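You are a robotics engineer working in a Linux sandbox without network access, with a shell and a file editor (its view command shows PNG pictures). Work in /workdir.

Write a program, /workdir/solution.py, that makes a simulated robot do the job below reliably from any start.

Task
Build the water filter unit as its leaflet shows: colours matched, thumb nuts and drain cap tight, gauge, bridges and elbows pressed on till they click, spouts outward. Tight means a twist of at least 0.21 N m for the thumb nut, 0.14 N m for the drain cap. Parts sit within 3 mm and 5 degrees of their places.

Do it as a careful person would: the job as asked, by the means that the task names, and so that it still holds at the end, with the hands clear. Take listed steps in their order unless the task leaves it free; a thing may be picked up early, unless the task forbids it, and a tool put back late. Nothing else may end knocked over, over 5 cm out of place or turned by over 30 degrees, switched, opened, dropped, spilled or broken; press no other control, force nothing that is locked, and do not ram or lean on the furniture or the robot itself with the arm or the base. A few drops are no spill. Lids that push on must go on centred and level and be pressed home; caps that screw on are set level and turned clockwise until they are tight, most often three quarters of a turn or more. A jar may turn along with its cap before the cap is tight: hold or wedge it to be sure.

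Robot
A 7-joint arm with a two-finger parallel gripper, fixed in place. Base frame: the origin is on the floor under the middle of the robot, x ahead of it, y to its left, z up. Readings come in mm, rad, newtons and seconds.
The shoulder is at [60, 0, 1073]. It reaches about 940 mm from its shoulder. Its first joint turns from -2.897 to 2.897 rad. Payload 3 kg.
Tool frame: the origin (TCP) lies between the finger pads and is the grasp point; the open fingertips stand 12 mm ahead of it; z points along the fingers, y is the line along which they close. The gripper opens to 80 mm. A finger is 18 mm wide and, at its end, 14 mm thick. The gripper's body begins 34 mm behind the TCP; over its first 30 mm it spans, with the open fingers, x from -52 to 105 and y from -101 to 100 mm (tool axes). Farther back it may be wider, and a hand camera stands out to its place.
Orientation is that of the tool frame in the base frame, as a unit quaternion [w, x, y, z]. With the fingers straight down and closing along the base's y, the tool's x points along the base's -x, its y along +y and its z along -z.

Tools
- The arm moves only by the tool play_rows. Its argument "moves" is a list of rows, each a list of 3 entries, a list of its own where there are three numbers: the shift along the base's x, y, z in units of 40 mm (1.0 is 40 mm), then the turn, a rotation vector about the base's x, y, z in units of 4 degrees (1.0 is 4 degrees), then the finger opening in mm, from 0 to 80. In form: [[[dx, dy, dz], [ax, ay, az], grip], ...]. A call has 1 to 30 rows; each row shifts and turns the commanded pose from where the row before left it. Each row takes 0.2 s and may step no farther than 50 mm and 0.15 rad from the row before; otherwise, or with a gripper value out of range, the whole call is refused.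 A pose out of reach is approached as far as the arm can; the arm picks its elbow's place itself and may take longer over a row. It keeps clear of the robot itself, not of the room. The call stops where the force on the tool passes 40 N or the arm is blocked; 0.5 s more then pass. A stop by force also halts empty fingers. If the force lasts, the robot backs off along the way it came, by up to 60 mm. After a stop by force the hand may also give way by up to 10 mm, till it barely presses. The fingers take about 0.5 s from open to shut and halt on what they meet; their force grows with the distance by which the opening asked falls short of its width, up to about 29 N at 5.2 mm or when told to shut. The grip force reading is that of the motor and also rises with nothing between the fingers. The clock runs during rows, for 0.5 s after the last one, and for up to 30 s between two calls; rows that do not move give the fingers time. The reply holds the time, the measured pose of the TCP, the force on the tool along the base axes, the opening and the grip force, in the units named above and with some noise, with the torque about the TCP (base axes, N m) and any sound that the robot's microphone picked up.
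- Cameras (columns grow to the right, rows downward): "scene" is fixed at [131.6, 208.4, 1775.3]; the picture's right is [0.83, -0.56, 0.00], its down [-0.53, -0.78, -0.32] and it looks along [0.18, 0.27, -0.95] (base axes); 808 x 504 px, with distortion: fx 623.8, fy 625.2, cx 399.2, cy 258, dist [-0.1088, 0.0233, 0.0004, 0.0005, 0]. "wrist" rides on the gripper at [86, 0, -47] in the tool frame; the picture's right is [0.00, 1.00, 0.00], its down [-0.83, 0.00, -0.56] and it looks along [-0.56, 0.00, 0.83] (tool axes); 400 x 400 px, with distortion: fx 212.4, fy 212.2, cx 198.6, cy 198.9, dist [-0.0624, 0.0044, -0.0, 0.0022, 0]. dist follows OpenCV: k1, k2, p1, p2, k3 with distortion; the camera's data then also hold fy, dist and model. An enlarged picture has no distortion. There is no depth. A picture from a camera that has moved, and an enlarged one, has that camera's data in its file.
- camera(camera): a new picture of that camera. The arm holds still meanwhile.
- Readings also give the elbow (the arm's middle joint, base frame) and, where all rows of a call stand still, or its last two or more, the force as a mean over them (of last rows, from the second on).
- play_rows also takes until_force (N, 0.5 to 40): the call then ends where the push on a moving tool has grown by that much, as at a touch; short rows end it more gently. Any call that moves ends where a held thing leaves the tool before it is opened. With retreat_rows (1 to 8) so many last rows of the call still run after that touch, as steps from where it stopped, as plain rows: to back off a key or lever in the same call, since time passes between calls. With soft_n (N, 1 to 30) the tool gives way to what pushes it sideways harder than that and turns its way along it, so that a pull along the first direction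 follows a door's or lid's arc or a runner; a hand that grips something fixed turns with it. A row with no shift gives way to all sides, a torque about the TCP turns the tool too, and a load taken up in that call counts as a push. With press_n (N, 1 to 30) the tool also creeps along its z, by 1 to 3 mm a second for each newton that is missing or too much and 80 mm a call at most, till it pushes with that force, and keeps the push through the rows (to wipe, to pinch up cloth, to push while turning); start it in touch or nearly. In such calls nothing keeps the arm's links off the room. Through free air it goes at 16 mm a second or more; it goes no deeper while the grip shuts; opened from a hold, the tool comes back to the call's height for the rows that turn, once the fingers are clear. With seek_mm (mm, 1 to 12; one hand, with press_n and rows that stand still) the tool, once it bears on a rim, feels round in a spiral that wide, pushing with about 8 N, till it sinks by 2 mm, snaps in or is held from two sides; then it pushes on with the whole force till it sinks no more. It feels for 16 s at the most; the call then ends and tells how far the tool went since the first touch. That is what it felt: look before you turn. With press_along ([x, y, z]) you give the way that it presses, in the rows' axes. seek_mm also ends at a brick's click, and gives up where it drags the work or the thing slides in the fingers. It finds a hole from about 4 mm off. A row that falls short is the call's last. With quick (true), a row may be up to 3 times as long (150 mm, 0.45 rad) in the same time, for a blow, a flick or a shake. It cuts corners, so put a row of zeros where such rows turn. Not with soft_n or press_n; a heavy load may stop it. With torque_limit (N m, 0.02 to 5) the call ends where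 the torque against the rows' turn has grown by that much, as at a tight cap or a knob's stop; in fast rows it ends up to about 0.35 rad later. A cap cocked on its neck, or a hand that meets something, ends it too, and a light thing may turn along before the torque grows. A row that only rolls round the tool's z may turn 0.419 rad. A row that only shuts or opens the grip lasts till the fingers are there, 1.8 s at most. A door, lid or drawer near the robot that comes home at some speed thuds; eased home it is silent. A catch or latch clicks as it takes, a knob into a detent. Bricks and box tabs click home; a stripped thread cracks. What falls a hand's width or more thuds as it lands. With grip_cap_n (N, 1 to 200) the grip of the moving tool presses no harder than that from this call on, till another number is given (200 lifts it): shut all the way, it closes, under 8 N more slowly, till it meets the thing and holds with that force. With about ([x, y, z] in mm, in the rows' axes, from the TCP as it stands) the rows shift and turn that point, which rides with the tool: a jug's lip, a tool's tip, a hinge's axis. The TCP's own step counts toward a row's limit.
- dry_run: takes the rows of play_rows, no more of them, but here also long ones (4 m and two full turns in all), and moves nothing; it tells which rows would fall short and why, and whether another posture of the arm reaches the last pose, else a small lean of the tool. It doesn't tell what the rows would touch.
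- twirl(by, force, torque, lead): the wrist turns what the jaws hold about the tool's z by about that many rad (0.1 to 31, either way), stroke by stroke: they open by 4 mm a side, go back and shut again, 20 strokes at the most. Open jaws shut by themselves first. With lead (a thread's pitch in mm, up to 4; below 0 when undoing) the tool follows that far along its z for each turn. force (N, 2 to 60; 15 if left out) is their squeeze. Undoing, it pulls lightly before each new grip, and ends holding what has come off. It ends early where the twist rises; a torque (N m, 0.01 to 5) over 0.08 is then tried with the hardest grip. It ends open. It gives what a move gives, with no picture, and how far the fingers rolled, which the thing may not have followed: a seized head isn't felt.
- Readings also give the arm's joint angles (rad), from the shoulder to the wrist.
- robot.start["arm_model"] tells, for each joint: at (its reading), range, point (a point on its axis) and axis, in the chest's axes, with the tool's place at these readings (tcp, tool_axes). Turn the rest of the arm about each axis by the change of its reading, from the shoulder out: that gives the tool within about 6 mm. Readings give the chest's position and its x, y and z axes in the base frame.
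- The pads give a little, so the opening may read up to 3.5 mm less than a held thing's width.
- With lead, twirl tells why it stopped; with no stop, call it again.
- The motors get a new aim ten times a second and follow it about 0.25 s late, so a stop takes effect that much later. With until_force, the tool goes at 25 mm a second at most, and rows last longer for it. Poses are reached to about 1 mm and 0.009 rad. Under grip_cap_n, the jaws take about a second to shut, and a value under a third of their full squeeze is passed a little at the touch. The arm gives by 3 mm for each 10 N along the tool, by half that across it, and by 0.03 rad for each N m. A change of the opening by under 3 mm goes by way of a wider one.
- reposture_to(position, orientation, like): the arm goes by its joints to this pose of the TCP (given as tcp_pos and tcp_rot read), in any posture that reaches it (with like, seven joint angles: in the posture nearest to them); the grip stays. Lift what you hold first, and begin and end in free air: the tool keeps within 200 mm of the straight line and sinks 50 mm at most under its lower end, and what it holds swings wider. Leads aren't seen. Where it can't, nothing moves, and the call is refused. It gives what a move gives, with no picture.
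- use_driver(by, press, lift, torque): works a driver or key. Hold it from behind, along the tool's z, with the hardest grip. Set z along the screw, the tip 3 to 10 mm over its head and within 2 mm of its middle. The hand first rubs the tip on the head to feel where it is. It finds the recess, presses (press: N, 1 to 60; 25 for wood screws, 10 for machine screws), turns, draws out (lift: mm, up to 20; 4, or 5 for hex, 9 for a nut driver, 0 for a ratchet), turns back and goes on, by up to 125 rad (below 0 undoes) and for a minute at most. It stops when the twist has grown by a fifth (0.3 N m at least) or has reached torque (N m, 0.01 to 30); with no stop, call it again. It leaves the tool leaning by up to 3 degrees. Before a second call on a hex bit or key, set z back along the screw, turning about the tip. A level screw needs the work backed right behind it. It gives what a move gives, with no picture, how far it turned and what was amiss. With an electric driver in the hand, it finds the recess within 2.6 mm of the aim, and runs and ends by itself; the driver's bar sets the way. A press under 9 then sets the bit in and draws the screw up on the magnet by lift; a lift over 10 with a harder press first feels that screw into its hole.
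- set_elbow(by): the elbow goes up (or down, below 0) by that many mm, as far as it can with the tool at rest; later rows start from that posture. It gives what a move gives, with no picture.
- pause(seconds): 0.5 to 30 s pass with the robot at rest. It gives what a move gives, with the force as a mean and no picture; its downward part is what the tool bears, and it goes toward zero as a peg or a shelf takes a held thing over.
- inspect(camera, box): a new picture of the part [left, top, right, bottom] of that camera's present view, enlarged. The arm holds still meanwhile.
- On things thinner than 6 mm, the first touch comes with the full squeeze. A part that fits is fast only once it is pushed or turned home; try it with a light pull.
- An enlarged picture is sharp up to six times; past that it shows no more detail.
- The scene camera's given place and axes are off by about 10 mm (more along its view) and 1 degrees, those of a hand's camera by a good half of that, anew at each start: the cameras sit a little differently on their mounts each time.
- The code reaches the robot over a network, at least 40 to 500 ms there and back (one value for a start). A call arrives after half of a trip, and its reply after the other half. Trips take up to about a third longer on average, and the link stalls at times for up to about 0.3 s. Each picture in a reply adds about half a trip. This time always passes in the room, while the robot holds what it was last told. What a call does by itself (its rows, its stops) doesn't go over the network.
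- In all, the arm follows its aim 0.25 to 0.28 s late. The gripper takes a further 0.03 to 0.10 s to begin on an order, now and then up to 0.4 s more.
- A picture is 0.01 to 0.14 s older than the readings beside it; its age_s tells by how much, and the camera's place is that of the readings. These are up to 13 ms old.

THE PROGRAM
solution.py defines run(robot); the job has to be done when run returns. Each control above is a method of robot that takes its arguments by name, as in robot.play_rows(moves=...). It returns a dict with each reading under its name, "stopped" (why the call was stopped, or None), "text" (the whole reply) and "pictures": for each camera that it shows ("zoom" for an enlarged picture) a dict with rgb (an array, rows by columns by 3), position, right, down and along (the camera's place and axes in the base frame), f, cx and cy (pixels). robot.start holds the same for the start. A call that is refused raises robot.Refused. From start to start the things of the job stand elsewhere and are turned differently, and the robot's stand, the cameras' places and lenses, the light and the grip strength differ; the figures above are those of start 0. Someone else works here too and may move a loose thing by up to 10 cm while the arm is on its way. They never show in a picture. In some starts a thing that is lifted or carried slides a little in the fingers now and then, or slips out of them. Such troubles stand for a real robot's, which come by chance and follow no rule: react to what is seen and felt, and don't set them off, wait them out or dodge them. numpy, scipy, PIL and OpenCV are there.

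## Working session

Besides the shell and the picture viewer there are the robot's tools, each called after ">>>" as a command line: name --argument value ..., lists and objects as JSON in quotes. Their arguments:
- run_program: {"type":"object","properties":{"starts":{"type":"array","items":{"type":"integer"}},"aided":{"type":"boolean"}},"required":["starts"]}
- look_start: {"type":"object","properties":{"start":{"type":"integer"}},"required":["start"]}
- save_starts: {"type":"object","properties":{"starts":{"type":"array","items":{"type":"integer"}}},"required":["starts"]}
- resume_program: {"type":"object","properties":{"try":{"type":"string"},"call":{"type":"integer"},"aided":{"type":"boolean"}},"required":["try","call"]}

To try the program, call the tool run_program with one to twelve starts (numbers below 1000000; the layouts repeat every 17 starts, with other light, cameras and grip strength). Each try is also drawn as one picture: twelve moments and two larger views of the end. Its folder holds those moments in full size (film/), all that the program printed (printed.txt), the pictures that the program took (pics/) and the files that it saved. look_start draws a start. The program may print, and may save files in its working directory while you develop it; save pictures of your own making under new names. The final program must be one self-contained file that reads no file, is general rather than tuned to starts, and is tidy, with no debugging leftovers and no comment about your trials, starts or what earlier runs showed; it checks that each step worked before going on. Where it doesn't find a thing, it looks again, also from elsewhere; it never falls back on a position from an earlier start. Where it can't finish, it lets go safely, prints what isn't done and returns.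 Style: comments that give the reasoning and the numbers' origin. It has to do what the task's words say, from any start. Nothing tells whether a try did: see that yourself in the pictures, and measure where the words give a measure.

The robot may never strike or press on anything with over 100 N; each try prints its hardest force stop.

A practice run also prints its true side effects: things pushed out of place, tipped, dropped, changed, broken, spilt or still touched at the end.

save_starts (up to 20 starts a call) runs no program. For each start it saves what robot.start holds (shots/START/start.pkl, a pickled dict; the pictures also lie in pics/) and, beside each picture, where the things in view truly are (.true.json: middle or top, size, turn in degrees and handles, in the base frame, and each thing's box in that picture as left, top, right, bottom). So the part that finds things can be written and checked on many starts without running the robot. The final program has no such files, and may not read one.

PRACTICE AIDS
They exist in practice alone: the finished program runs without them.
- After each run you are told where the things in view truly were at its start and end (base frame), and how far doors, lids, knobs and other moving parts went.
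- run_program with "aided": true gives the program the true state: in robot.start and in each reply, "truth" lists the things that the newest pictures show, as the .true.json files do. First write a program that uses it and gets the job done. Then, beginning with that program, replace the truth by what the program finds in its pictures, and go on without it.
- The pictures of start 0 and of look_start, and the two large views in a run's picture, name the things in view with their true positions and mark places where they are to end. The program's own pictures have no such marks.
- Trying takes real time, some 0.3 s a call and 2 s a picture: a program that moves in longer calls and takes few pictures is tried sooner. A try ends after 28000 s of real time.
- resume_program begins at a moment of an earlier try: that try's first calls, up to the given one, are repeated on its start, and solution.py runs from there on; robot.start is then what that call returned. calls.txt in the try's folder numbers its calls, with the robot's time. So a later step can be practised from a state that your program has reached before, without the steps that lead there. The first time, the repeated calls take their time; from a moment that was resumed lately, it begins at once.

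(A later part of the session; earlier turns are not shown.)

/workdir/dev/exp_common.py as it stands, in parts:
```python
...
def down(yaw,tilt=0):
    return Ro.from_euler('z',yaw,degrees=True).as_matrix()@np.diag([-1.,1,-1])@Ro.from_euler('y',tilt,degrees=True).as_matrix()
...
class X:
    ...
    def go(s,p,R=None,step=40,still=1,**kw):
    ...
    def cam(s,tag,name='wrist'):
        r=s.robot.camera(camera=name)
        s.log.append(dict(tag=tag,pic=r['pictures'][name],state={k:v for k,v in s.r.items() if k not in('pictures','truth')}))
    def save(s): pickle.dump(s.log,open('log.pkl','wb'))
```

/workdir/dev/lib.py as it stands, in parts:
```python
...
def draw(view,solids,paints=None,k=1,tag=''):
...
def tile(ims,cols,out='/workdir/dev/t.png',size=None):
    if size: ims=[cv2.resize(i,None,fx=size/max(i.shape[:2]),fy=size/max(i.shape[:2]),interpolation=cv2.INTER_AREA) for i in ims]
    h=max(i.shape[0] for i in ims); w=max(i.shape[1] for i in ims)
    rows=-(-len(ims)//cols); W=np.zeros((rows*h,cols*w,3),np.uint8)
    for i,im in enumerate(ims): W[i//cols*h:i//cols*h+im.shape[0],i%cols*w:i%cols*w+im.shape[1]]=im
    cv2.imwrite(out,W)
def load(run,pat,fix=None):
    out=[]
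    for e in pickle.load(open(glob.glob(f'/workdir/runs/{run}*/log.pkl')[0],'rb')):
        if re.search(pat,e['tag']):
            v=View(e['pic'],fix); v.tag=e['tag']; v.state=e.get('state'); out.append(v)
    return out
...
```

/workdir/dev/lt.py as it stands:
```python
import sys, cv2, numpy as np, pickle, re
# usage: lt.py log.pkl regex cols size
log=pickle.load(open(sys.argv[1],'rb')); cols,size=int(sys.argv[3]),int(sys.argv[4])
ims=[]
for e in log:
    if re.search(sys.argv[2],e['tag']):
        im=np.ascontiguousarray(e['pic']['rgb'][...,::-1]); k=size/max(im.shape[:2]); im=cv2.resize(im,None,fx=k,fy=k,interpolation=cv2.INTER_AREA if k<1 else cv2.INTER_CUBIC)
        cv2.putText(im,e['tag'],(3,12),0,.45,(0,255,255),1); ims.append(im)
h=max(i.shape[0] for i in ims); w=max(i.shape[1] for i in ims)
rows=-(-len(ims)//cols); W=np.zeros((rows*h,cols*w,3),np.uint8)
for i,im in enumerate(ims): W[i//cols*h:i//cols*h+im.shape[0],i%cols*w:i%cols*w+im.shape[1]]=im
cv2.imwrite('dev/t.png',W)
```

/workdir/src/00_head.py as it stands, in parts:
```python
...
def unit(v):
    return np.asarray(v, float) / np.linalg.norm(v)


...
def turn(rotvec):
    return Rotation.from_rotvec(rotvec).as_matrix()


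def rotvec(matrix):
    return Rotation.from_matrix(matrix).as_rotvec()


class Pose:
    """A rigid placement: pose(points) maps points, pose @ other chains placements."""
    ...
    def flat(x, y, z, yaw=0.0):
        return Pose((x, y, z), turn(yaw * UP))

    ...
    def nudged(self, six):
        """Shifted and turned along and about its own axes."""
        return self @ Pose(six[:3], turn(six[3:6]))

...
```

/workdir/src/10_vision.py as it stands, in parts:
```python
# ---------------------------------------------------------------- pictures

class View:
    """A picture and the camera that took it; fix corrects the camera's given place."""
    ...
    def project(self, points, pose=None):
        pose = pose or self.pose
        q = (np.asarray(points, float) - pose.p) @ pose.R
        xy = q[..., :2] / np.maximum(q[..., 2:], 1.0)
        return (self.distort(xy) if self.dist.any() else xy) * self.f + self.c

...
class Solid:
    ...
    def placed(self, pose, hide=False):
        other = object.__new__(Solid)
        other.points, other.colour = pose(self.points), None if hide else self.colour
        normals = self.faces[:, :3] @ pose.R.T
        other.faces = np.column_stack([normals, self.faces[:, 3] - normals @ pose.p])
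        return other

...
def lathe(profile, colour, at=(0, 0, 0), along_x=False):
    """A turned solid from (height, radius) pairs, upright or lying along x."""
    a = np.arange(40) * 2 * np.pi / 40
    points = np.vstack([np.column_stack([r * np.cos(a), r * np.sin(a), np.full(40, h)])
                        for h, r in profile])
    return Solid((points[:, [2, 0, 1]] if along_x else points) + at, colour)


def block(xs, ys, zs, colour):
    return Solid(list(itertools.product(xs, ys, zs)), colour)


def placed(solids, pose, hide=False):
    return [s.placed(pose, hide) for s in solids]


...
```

View /workdir/dev/t.png

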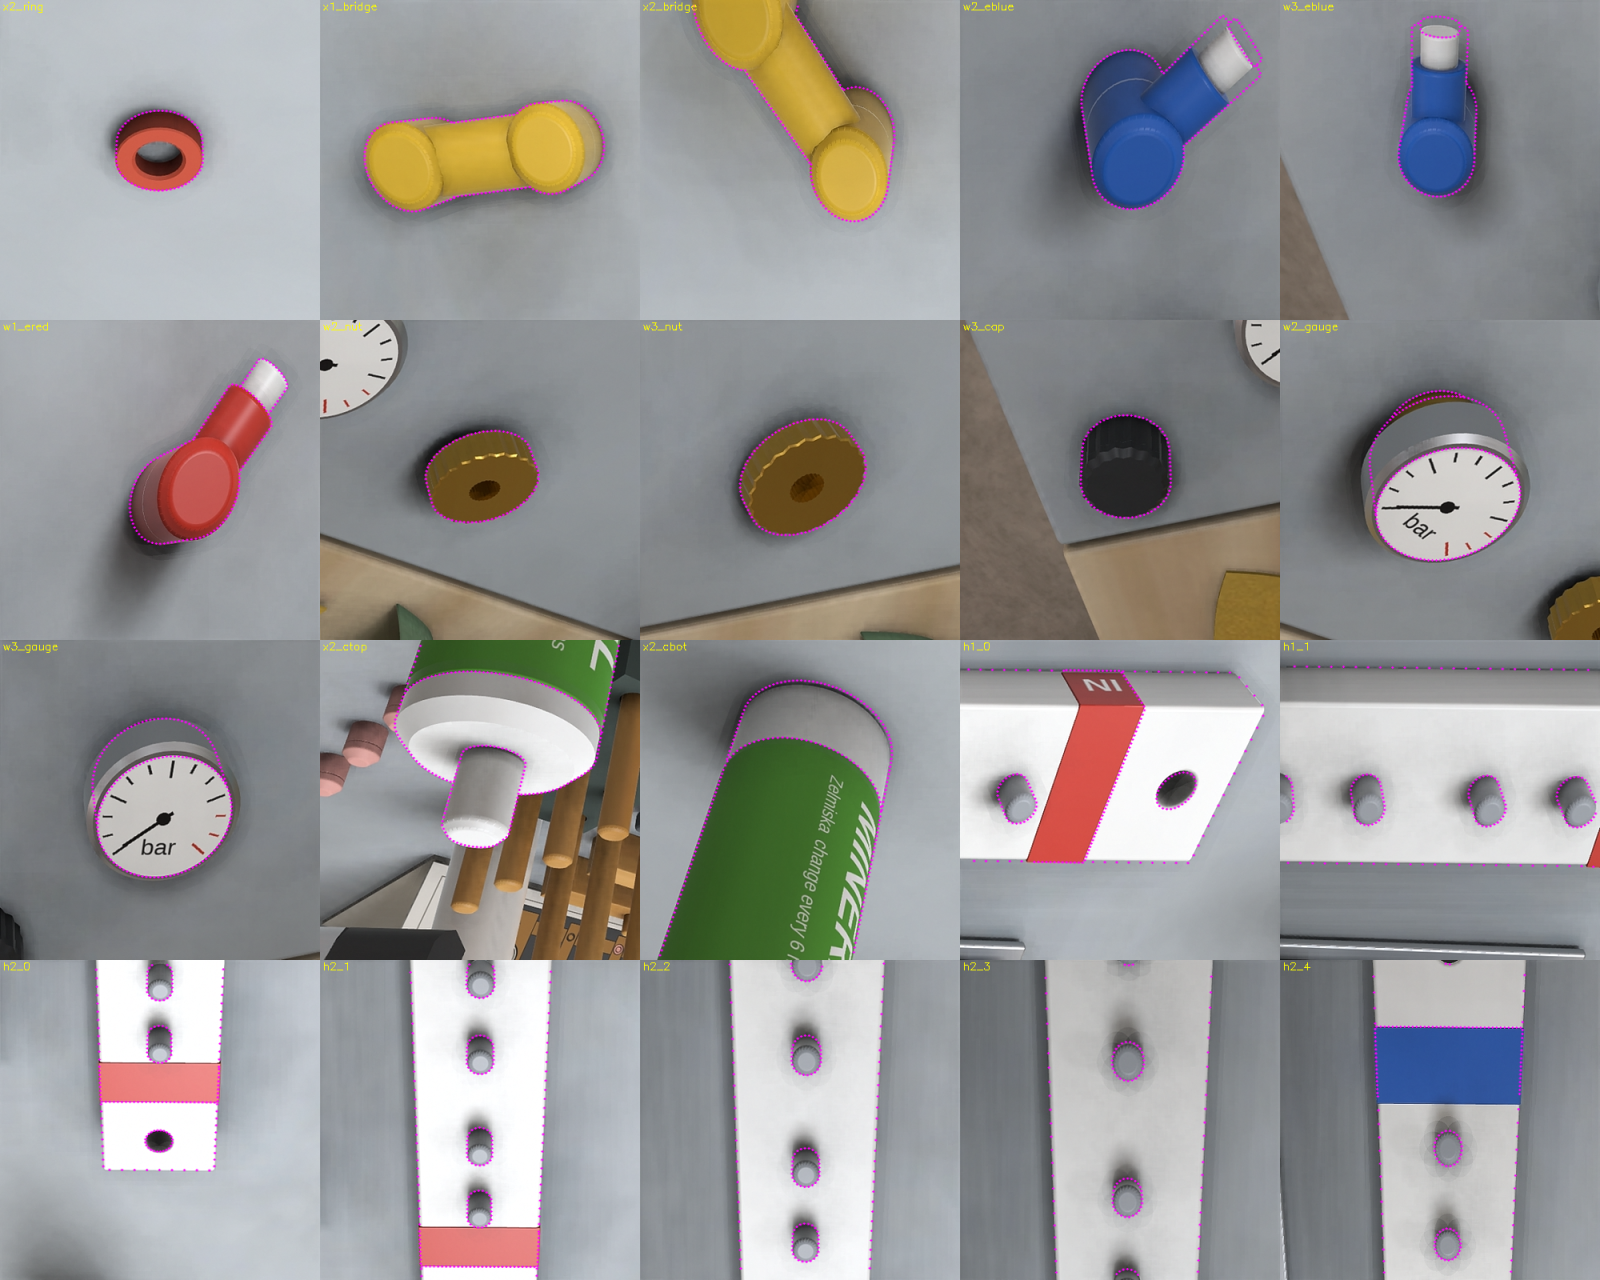

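```bash
cd /workdir/dev; cat >> lib.py <<'EOF'
def start(s):
    d=pickle.load(open(f'/workdir/shots/{s}/start.pkl','rb'))
    T=json.load(open(f'/workdir/shots/{s}/pics/000_scene.true.json'))['things']
    b=[t for t in T if t['name']=='filter base'][0]
    return d,T,Pose.flat(b['centre'][0],b['centre'][1],740,b['yaw']*DEG)
def scene_fix(v,T):
    P=np.array([t['centre'] for t in T if t['size'][2]<31]); U=np.array([[(t['box'][0]+t['box'][2])/2-.5,(t['box'][1]+t['box'][3])/2-.5] for t in T if t['size'][2]<31])
    r=least_squares(lambda x:np.append((v.project(P,v.given.nudged(x))-U).ravel(),x/[10,10,15,.02,.02,.02]*.5),np.zeros(6),loss='soft_l1')
    return r.x
EOF
cat > rect.py <<'EOF'
from lib import *
ims=[]
for s in (0,2,3,5,7,9,10,12,15):
    d,T,B=start(s); v=View(d['pictures']['scene']); f=scene_fix(v,T); v.pose=v.given.nudged(f); print(s,f*[1,1,1,57,57,57])
    X,Y=np.meshgrid(np.arange(-560,440,2.),np.arange(480,-320,-2.))
    uv=v.project(B(np.dstack([X,Y,0*X]))).astype(np.float32)
    im=cv2.remap(v.rgb[...,::-1],uv[...,0],uv[...,1],cv2.INTER_LINEAR)
    for x in range(-500,440,100):
        for y in range(-300,480,100): cv2.drawMarker(im,((x+560)//2,(480-y)//2),(0,255,255) if x or y else (0,0,255),0,5)
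    r=B.inv()([60,0,0]); cv2.line(im,(280,240),(int(r[0]+560)//2,int(480-r[1])//2),(255,0,255))
    cv2.putText(im,str(s),(5,25),0,.8,(0,255,255),2); ims.append(im)
tile(ims,3)
EOF
python3 rect.py
```

```text
0 [  1.95  10.98 -19.39   0.2    0.3   -0.57]Traceback (most recent call last):
  File "/workdir/dev/rect.py", line 4, in <module>
    d,T,B=start(s); v=View(d['pictures']['scene']); f=scene_fix(v,T); v.pose=v.given.nudged(f); print(s,f*[1,1,1,57,57,57])
                                                      ~~~~~~~~~^^^^^
  File "/workdir/dev/lib.py", line 62, in scene_fix
    P=np.array([t['centre'] for t in T if t['size'][2]<31]); U=np.array([[(t['box'][0]+t['box'][2])/2-.5,(t['box'][1]+t['box'][3])/2-.5] for t in T if t['size'][2]<31])
                                                                           ~^^^^^^^
KeyError: 'box'
```

View /workdir/dev/t.png

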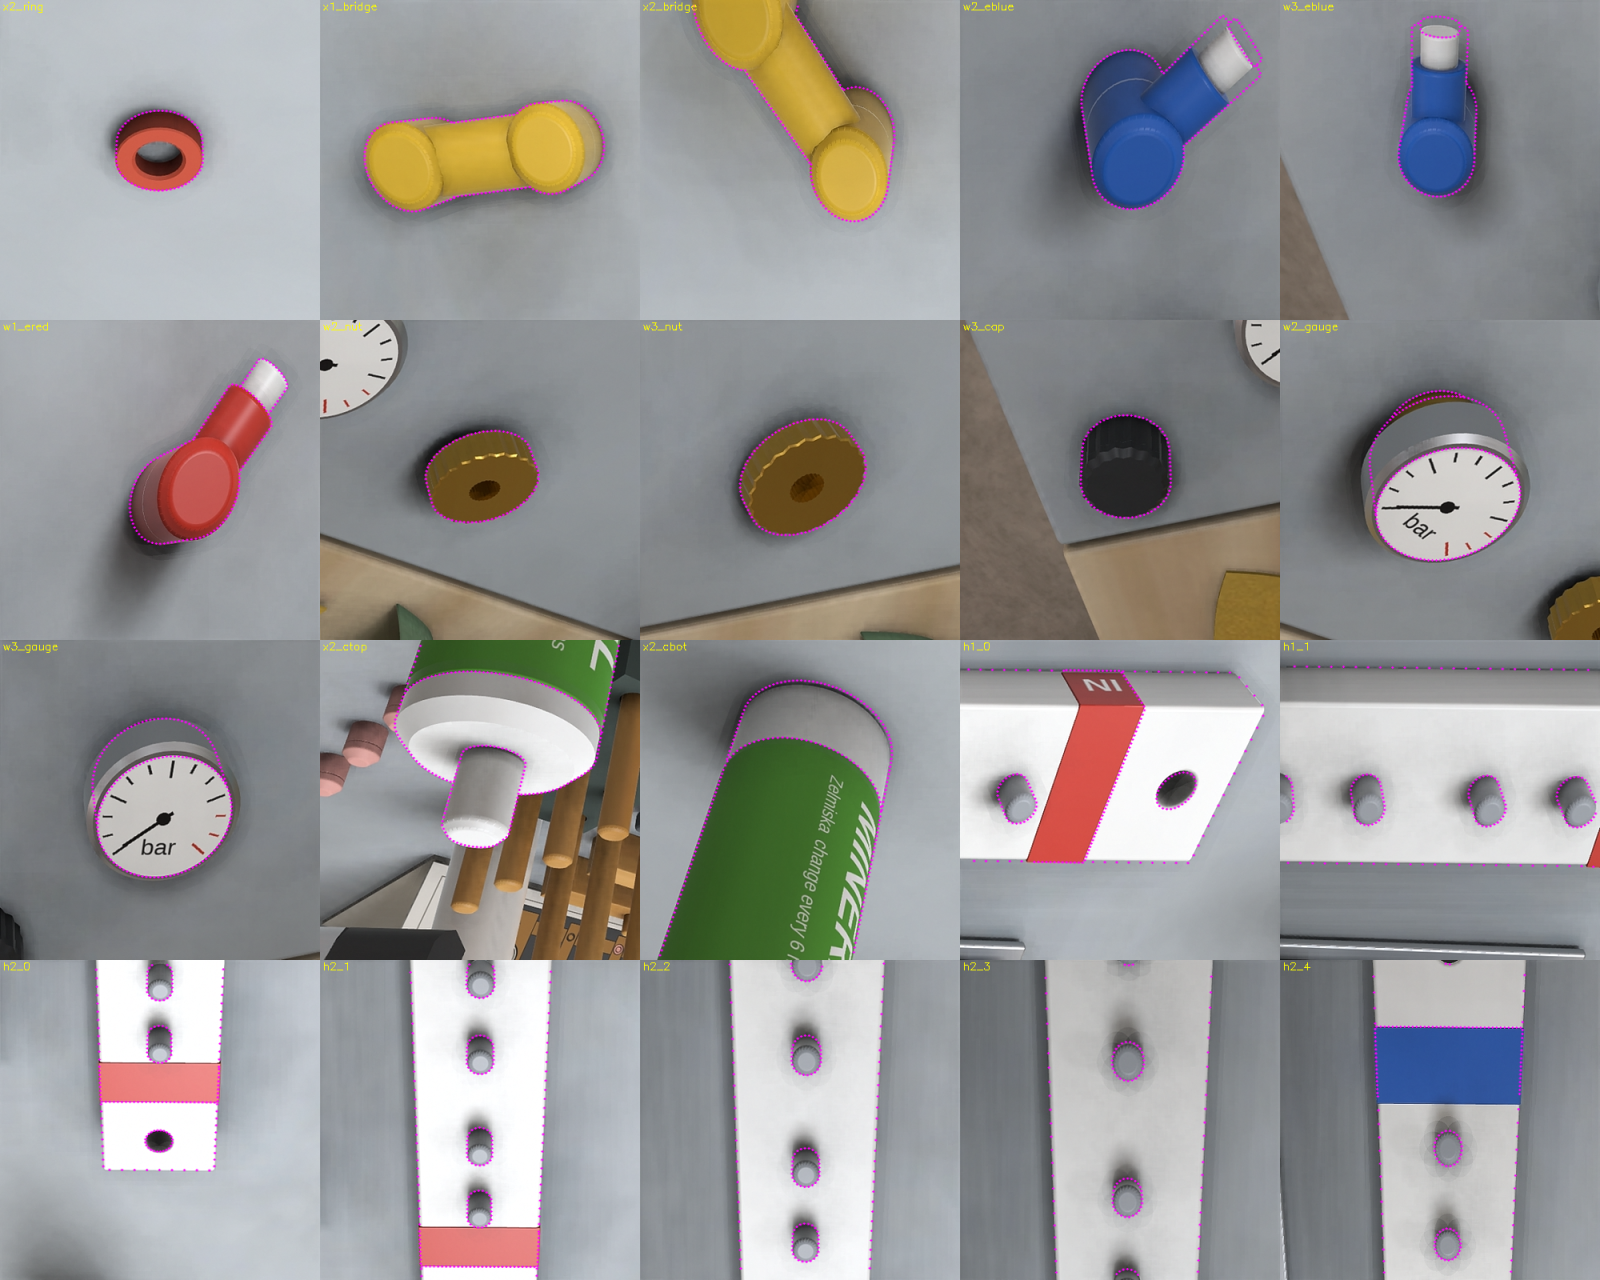

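```bash
cd /workdir/dev; sed -i "s/if t\['size'\]\[2\]<31\]/if t['size'][2]<31 and 'box' in t]/g" lib.py; rm t.png; python3 rect.py
```

```text
0 [  1.95  10.98 -19.39   0.2    0.3   -0.57]
2 [10.64 -1.35 12.75  0.51 -0.64  0.36]
3 [ 3.91  6.11 15.1  -0.84  0.06  0.22]
5 [ 7.64 10.54  6.98  0.88 -0.26 -0.8 ]
7 [  1.92   0.59 -23.24   0.65   0.38   0.56]
9 [ 14.08 -12.63   2.5   -0.38  -0.16  -0.73]
10 [-4.92 13.02  9.28 -0.48  0.64  0.37]
12 [ 5.23  0.56 -8.72 -0.08  0.1  -0.26]
15 [-1.57  5.84  1.44 -0.64  0.17 -0.24]
```

View /workdir/dev/t.png

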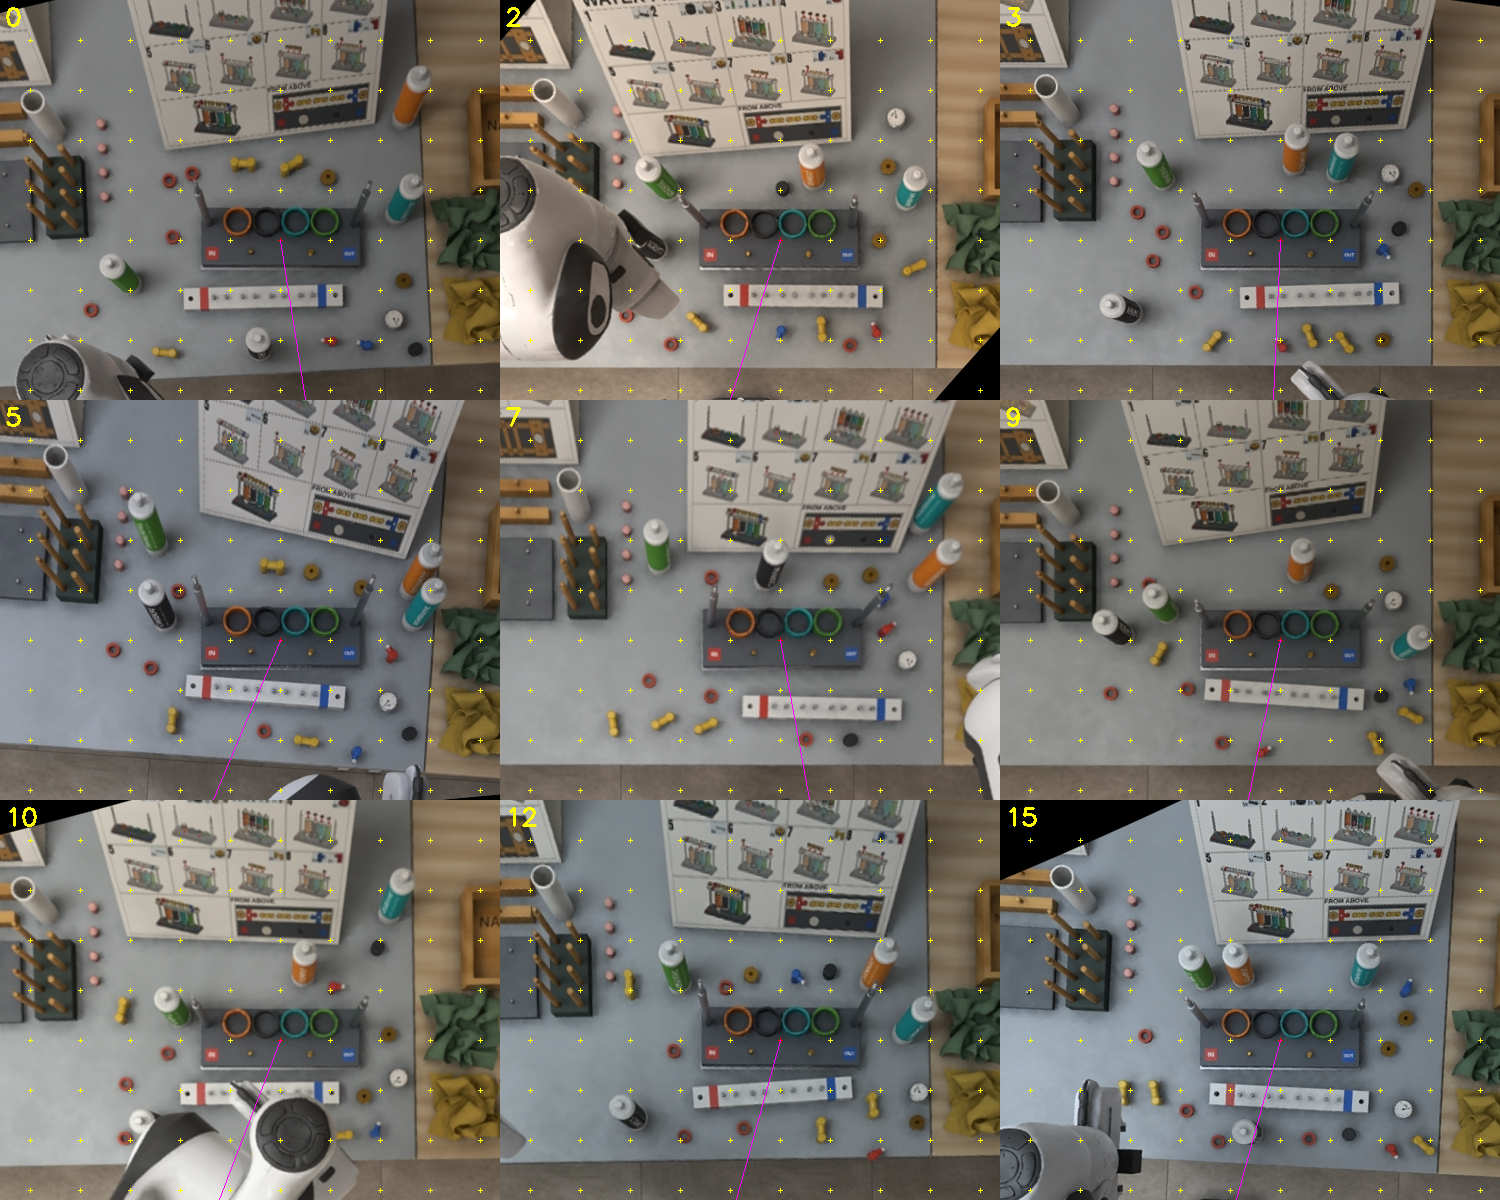

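```bash
cd /workdir; cat dev/exp_common.py - > solution.py <<'EOF'
def run(robot):
    x=X(robot)
    a=np.radians(-48.03)
    B=lambda u,v,z: np.array([412.4+u*np.cos(a)-v*np.sin(a),434.2+u*np.sin(a)+v*np.cos(a),z])
    def sz(tag,box):
        r=robot.inspect(camera='scene',box=box); x.log.append(dict(tag=tag,pic=r['pictures']['zoom'],state={k:v for k,v in x.r.items() if k not in('pictures','truth')}))
    sz('sbase',[330,160,600,350])
    x.go(B(0,-50,1100),down(42))
    for k,(u,v,z,yaw,tilt) in enumerate([(0,60,1100,42,-10),(-150,60,1100,20,-10),(150,60,1100,64,-10),(-250,0,1020,100,-10),(-380,-100,1020,42,-10),(250,-80,1000,-48,-10),(330,-150,1000,42,-10)]):
        x.go(B(u,v,z),down(yaw,tilt),still=3); x.cam(f'L{k}')
        r=robot.inspect(camera='wrist',box=[100,100,300,300]); x.log.append(dict(tag=f'Z{k}',pic=r['pictures']['zoom']))
    x.go(B(0,-50,1100),down(42))
    for k,(p,az,roll) in enumerate([(B(120,-20,1150),-48,0),(B(120,-20,1150),-48,90),(B(120,-20,1150),-48,135),(B(-200,-20,1150),132,0),(B(-200,-20,1150),132,90)]):
        R=down(az,-90)@Ro.from_euler('z',roll,degrees=True).as_matrix()
        q=Ro.from_matrix(R).as_quat()
        try:
            x.r=robot.reposture_to(position=list(p),orientation=[q[3],*q[:3]])
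        except robot.Refused as e: print(e); continue
        x.r=robot.pause(seconds=.5)
        print(x.r['joint angles'],x.r['tcp_pos']-p)
        x.cam(f'hand{k}','scene')
    x.save()
EOF
```

```text
(no output)
```

>>> run_program --starts '[0]'

```text
start 0: the program ran to its end; ended at 55 s after 39 calls; force stops 0; side effects: none; picture: runs/006_start0/film.png
truly, at the start (base frame, mm): filter base middle [412.0, 435.0, 841.0], turned -48.0 degrees; sediment cartridge middle [754.0, 416.0, 814.0], turned 11.0 degrees; carbon cartridge middle [222.0, 319.0, 814.0], turned 159.0 degrees; membrane cartridge middle [605.0, 299.0, 814.0], turned -23.0 degrees; mineral cartridge middle [146.0, 598.0, 814.0], turned 109.0 degrees; seal ring middle [351.0, 679.0, 744.0], turned -45.0 degrees; seal ring middle [272.0, 599.0, 744.0], turned 171.0 degrees; seal ring middle [392.0, 654.0, 744.0], turned 47.0 degrees; seal ring middle [54.0, 622.0, 744.0], turned -137.0 degrees; filter head middle [302.0, 382.0, 757.0], turned -46.0 degrees; pressure gauge middle [440.0, 163.0, 754.0], turned 30.0 degrees; drain cap middle [429.0, 90.0, 749.0], turned -68.0 degrees; thumb nut middle [565.0, 447.0, 748.0], turned 112.0 degrees; thumb nut middle [513.0, 199.0, 748.0], turned -30.0 degrees; bridge pipe middle [91.0, 452.0, 755.0], turned -54.0 degrees; bridge pipe middle [532.0, 514.0, 755.0], turned 162.0 degrees
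truly, at the end (base frame, mm): filter base middle [412.0, 435.0, 841.0], turned -48.0 degrees; sediment cartridge middle [754.0, 416.0, 814.0], turned 11.0 degrees; carbon cartridge middle [222.0, 319.0, 814.0], turned 159.0 degrees; membrane cartridge middle [605.0, 299.0, 814.0], turned -23.0 degrees; mineral cartridge middle [146.0, 598.0, 814.0], turned 109.0 degrees; seal ring middle [351.0, 679.0, 744.0], turned -45.0 degrees; seal ring middle [272.0, 599.0, 744.0], turned 171.0 degrees; seal ring middle [54.0, 622.0, 744.0], turned -137.0 degrees; filter head middle [302.0, 382.0, 757.0], turned -46.0 degrees; pressure gauge middle [440.0, 163.0, 754.0], turned 30.0 degrees; drain cap middle [429.0, 90.0, 749.0], turned -68.0 degrees; thumb nut middle [565.0, 447.0, 748.0], turned 112.0 degrees; thumb nut middle [513.0, 199.0, 748.0], turned -30.0 degrees; bridge pipe middle [91.0, 452.0, 755.0], turned -54.0 degrees; short peg middle [158.0, 745.0, 786.0], turned -45.0 degrees; long peg middle [127.0, 776.0, 808.0], turned -45.0 degrees
go [ 375.23  400.76 1100.  ] err [-0.73 -0.76  0.9 ] [ 0.26 -0.02  0.2 ] None
go [ 457.01  474.32 1100.  ] err [-2.41  0.88  0.3 ] [-0.16 -0.02  0.1 ] None
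go [ 356.7   585.85 1100.  ] err [0.7  0.85 1.6 ] [-0.15  0.07  0.11] None
go [ 557.32  362.8  1100.  ] err [ 1.18 -0.5   1.5 ] [ 0.25  0.02 -0.25] None
go [ 245.21  620.07 1020.  ] err [-0.31  2.23 -0.1 ] [0.18 0.04 0.02] None
go [  83.93  649.85 1020.  ] err [ 0.87  1.15 -0.3 ] [ 0.04 -0.18 -0.01] None
go [ 520.11  194.83 1000.  ] err [-1.31  0.77  3.4 ] [-0.08 -0.    0.16] None
go [ 521.56   88.54 1000.  ] err [ 0.54 -0.04  0.4 ] [0.06 0.07 0.12] None
go [ 375.23  400.76 1100.  ] err [ 0.07  1.54 -0.6 ] [ 0.04 -0.11 -0.06] None
[-0.81, -0.85, 1.621, 2.1, -0.77, 1.237, 1.969] [-0.18 -0.51 -0.4 ]
[0.97, 0.182, 0.129, 2.03, -1.36, 1.874, -2.464] [-0.28 -0.41 -0.1 ]
[1.278, 0.183, -0.197, 2.035, -1.328, 1.826, -1.686] [-0.08 -0.41 -0.1 ]
[2.751, -1.049, -1.491, 2.18, 0.836, 0.593, -1.991] [0.32 0.28 0.1 ]
[1.431, 0.138, -0.553, 2.122, 1.719, 1.503, -0.672] [ 0.42  0.18 -0.3 ]
```

```bash
cd /workdir; cat > src/20_arm.py <<'EOF'
# ---------------------------------------------------------------- the arm's build

class Chain:
    """The arm's kinematics, from the model that the robot gives."""

    def __init__(self, start):
        model = start["arm_model"]
        chest = Pose(start["chest position"], np.array(start["chest axes"]).T)
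        self.zero = np.array(model["at"])
        self.low, self.high = np.array(model["range"]).T
        self.points = chest(model["point"])
        self.axes = np.array([unit(a) for a in model["axis"]]) @ chest.R.T
        self.tool = chest @ Pose(model["tcp"], turn(rotvec(np.array(model["tool_axes"]).T)))
        self.cross = np.cross(np.eye(3), self.axes[:, None])
        self.shoulder = self.points[0]

    def forward(self, q):
        """For joint angles (n by 7): the joints' points and axes, the tool's place and axes."""
        q = np.atleast_2d(q) - self.zero
        R, t = np.broadcast_to(np.eye(3), (len(q), 3, 3)), np.zeros((len(q), 3))
        points, axes = [], []
        for i, K in enumerate(self.cross):
            points.append(R @ self.points[i] + t)
            axes.append(R @ self.axes[i])
            R = R @ (np.eye(3) + np.sin(q[:, i, None, None]) * K
                     + (1 - np.cos(q[:, i, None, None])) * (K @ K))
            t = points[-1] - R @ self.points[i]
        return np.stack(points, 1), np.stack(axes, 1), R @ self.tool.p + t, R @ self.tool.R


EOF
cd dev; cat > armview.py <<'EOF'
from lib import *
d,T,B=start(0); ch=Chain(d)
v=View(d['pictures']['scene']); f=scene_fix(v,T)
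def arm_balls(q):
    P,A,p,R=[a[0] for a in ch.forward(q)]
    W=P[5]; fore=A[4]; j6=A[5]; z=R[:,2]; out=unit(P[6]-W-((P[6]-W)@z)*z)
    T=Pose(p,R)
    S=[block((-31,31),(-102,102),(-126,-34),'a').placed(T),block((-52,-31),(-22,22),(-95,-40),'b').placed(T),block((68,105),(-21,21),(-75,-40),'c').placed(T)]
    F6=Pose(W,np.column_stack([out,np.cross(j6,out),j6]))
    S+=[lathe([(-44,49),(44,49)],'d').placed(F6), lathe([(-289,44),(-100,44)],'e').placed(T)]
    F5=Pose(W,np.column_stack([np.cross(j6,fore),j6,fore]))
    S+=[block((-52,52),(40,130),(-52,52),'f').placed(F5),lathe([(-384,55),(-200,55)],'g').placed(F5)]
    return S,T
ims=[]
for v in load('006','hand',f):
    S,T=arm_balls(v.state['joint angles']); print(T.p-v.state['tcp_pos'])
    im=draw(v,S,tag=v.tag); ims.append(im)
tile(ims,2)
EOF
python3 armview.py
```

```text
[ 0.49 -0.4   0.  ]
[ 0.39 -0.32  0.38]
[-0.52  0.81  0.13]
[ 0.73  0.19 -0.45]
[ 0.1   0.11 -0.24]
```

View /workdir/dev/t.png

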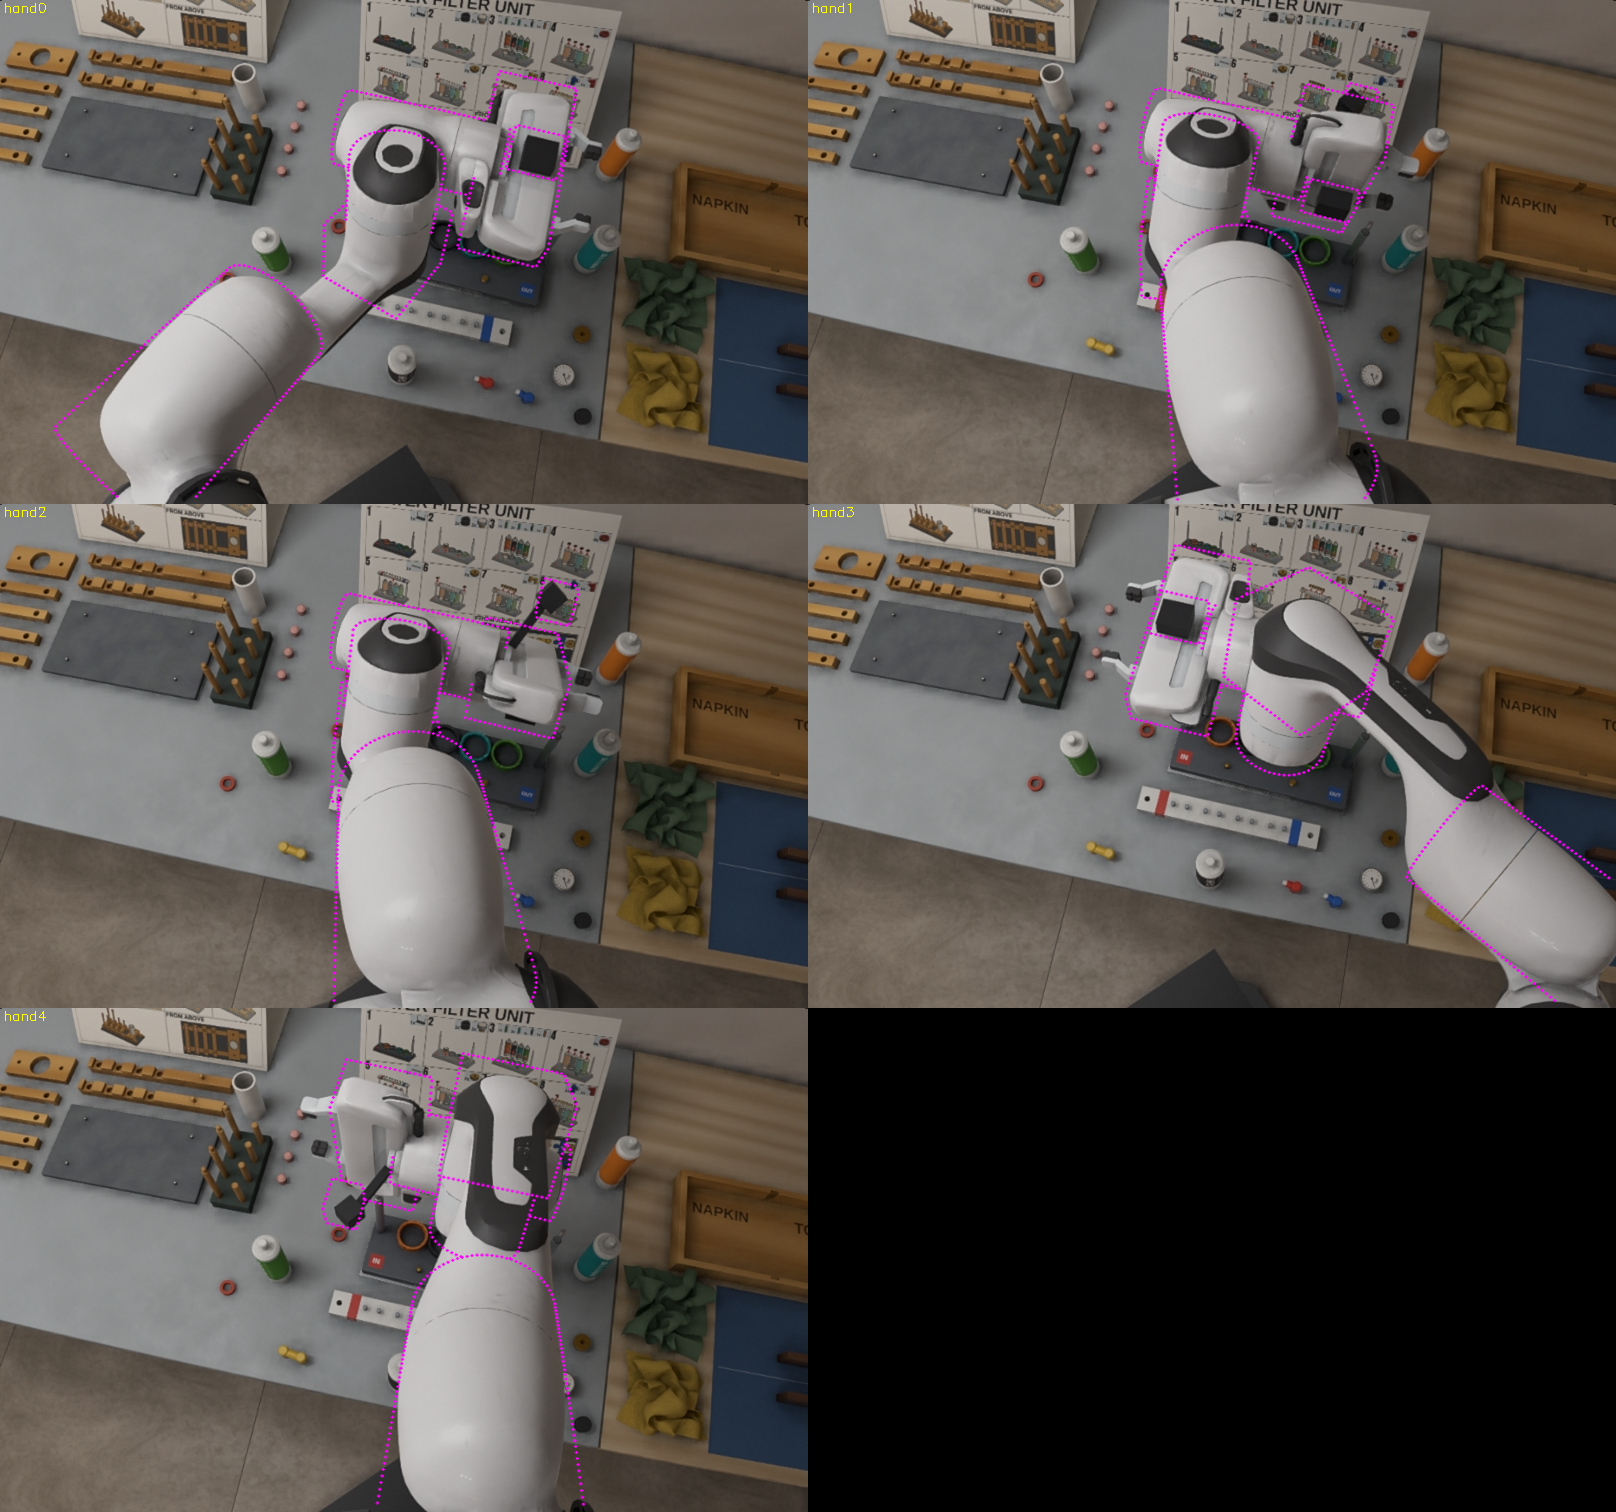

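```bash
cd /workdir; python3 dev/lt.py runs/006_start0/log.pkl '^(L[0-6]|Z0)' 4 400
```

```text
(no output)
```

View /workdir/dev/t.png

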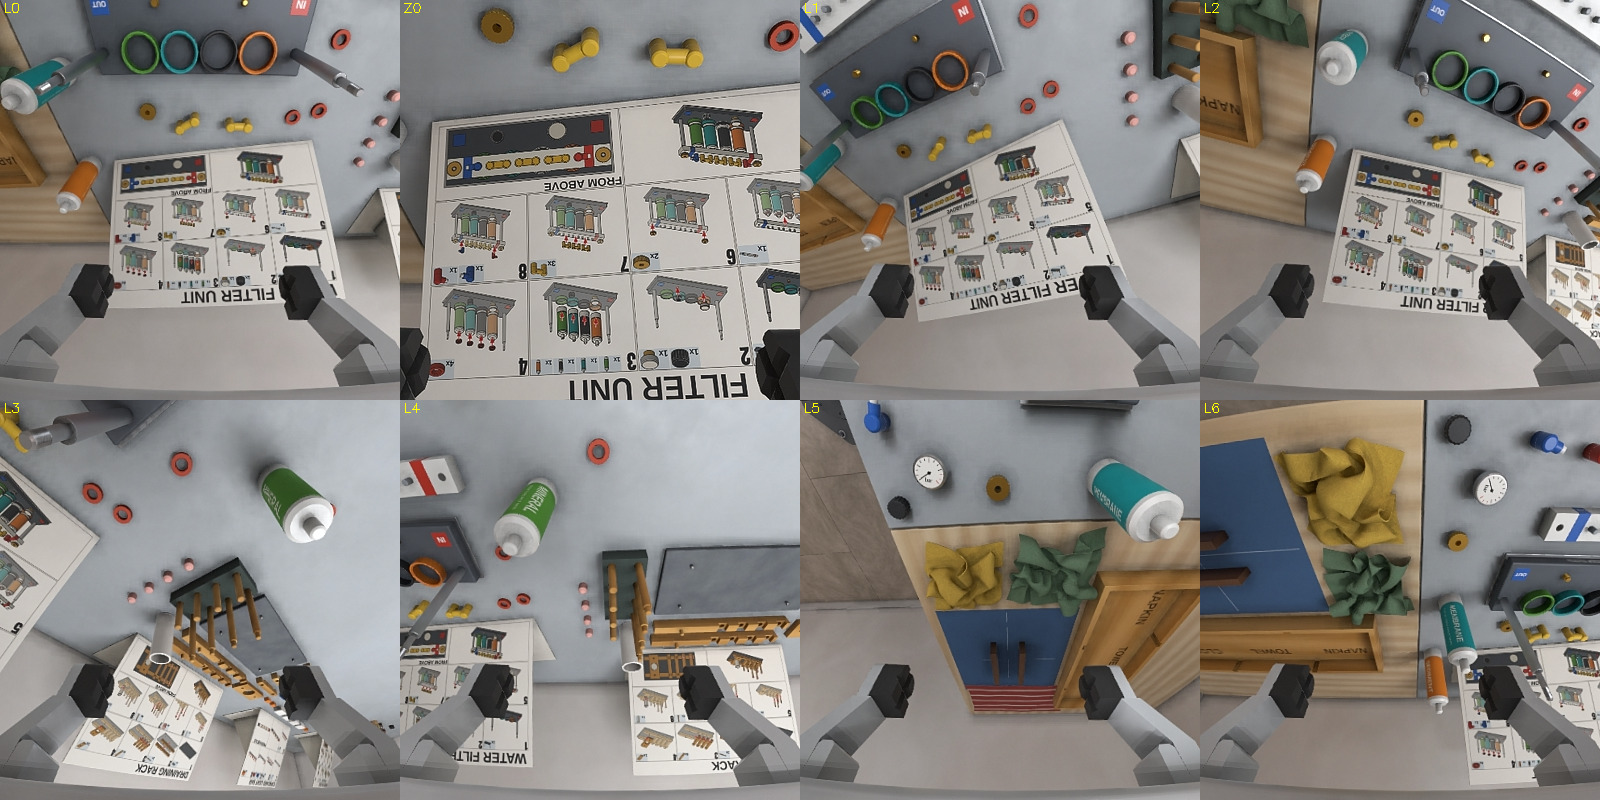

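```bash
cd /workdir/dev; cat > tri.py <<'EOF'
from lib import *
fix,p,yaw=pickle.load(open('fix1.pkl','rb'))
B=Pose.flat(p[0],p[1],740,yaw).nudged([0,-2,0,0,0,0])
V={v.tag:v for v in load('006','^[LZ]',fix)}
d,T,_=start(0); s=View(d['pictures']['scene']); s.pose=s.given.nudged(scene_fix(s,T)); V['S']=s
def tri(name,**o):
    r=least_squares(lambda P:np.concatenate([V[k].project(B(P))-u for k,u in o.items()]),[0,100,50]); print(name,r.x,np.abs(r.fun).max().round(1)); return r.x
a=tri('BL',L0=(312,141),L1=(262,120),L2=(324,186),L3=(99,138),S=(358,142))
b=tri('BR',L0=(115,160),L1=(103,190),L2=(153,149),S=(580,168))
c=tri('TR',L0=(108,308),L1=(119,321),L2=(123,302),S=(622,12))
print(np.linalg.norm(a-b),np.linalg.norm(c-b),np.degrees(np.arcsin((c-b)[2]/np.linalg.norm(c-b))))
tri('cup',L3=(160,260),L4=(232,265),S=(244,73))
tri('rack corner',L3=(236,166),L4=(202,159),S=(208,193))
tri('peg',L3=(233,239),L4=(223,213),S=(246,174))
tri('cloth',L5=(230,197),L6=(197,194))
# rectified leaflet
ex=unit(b-a); ey=unit((c-b)-((c-b)@ex)*ex)
X,Y=np.meshgrid(np.arange(-20,440,.5),np.arange(330,-20,-.5))
ims=[]
for k in('Z0','L1'):
    uv=V[k].project(B(a+X[...,None]*ex+Y[...,None]*ey)).astype(np.float32)
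    im=cv2.remap(V[k].rgb[...,::-1],uv[...,0],uv[...,1],cv2.INTER_CUBIC)
    for x in range(0,440,50):
        for y in range(0,330,50): cv2.drawMarker(im,((x+20)*2,(330-y)*2),(255,0,255),0,7)
    ims.append(im)
tile(ims,2,size=800)
EOF
python3 tri.py
```

```text
BL [-228.81  177.5     7.71] 1.2
BR [189.79 235.51  -4.19] 4.6
TR [165.93 379.69 264.82] 1.0
422.7724117914038 306.14488381480436 61.48675059364019
cup [-448.21  212.25  104.13] 1.9
rack corner [-408.76    5.94   23.58] 27.6
peg [-401.58   30.37  125.28] 15.8
cloth [338.24 -45.42  98.67] 6.6
```

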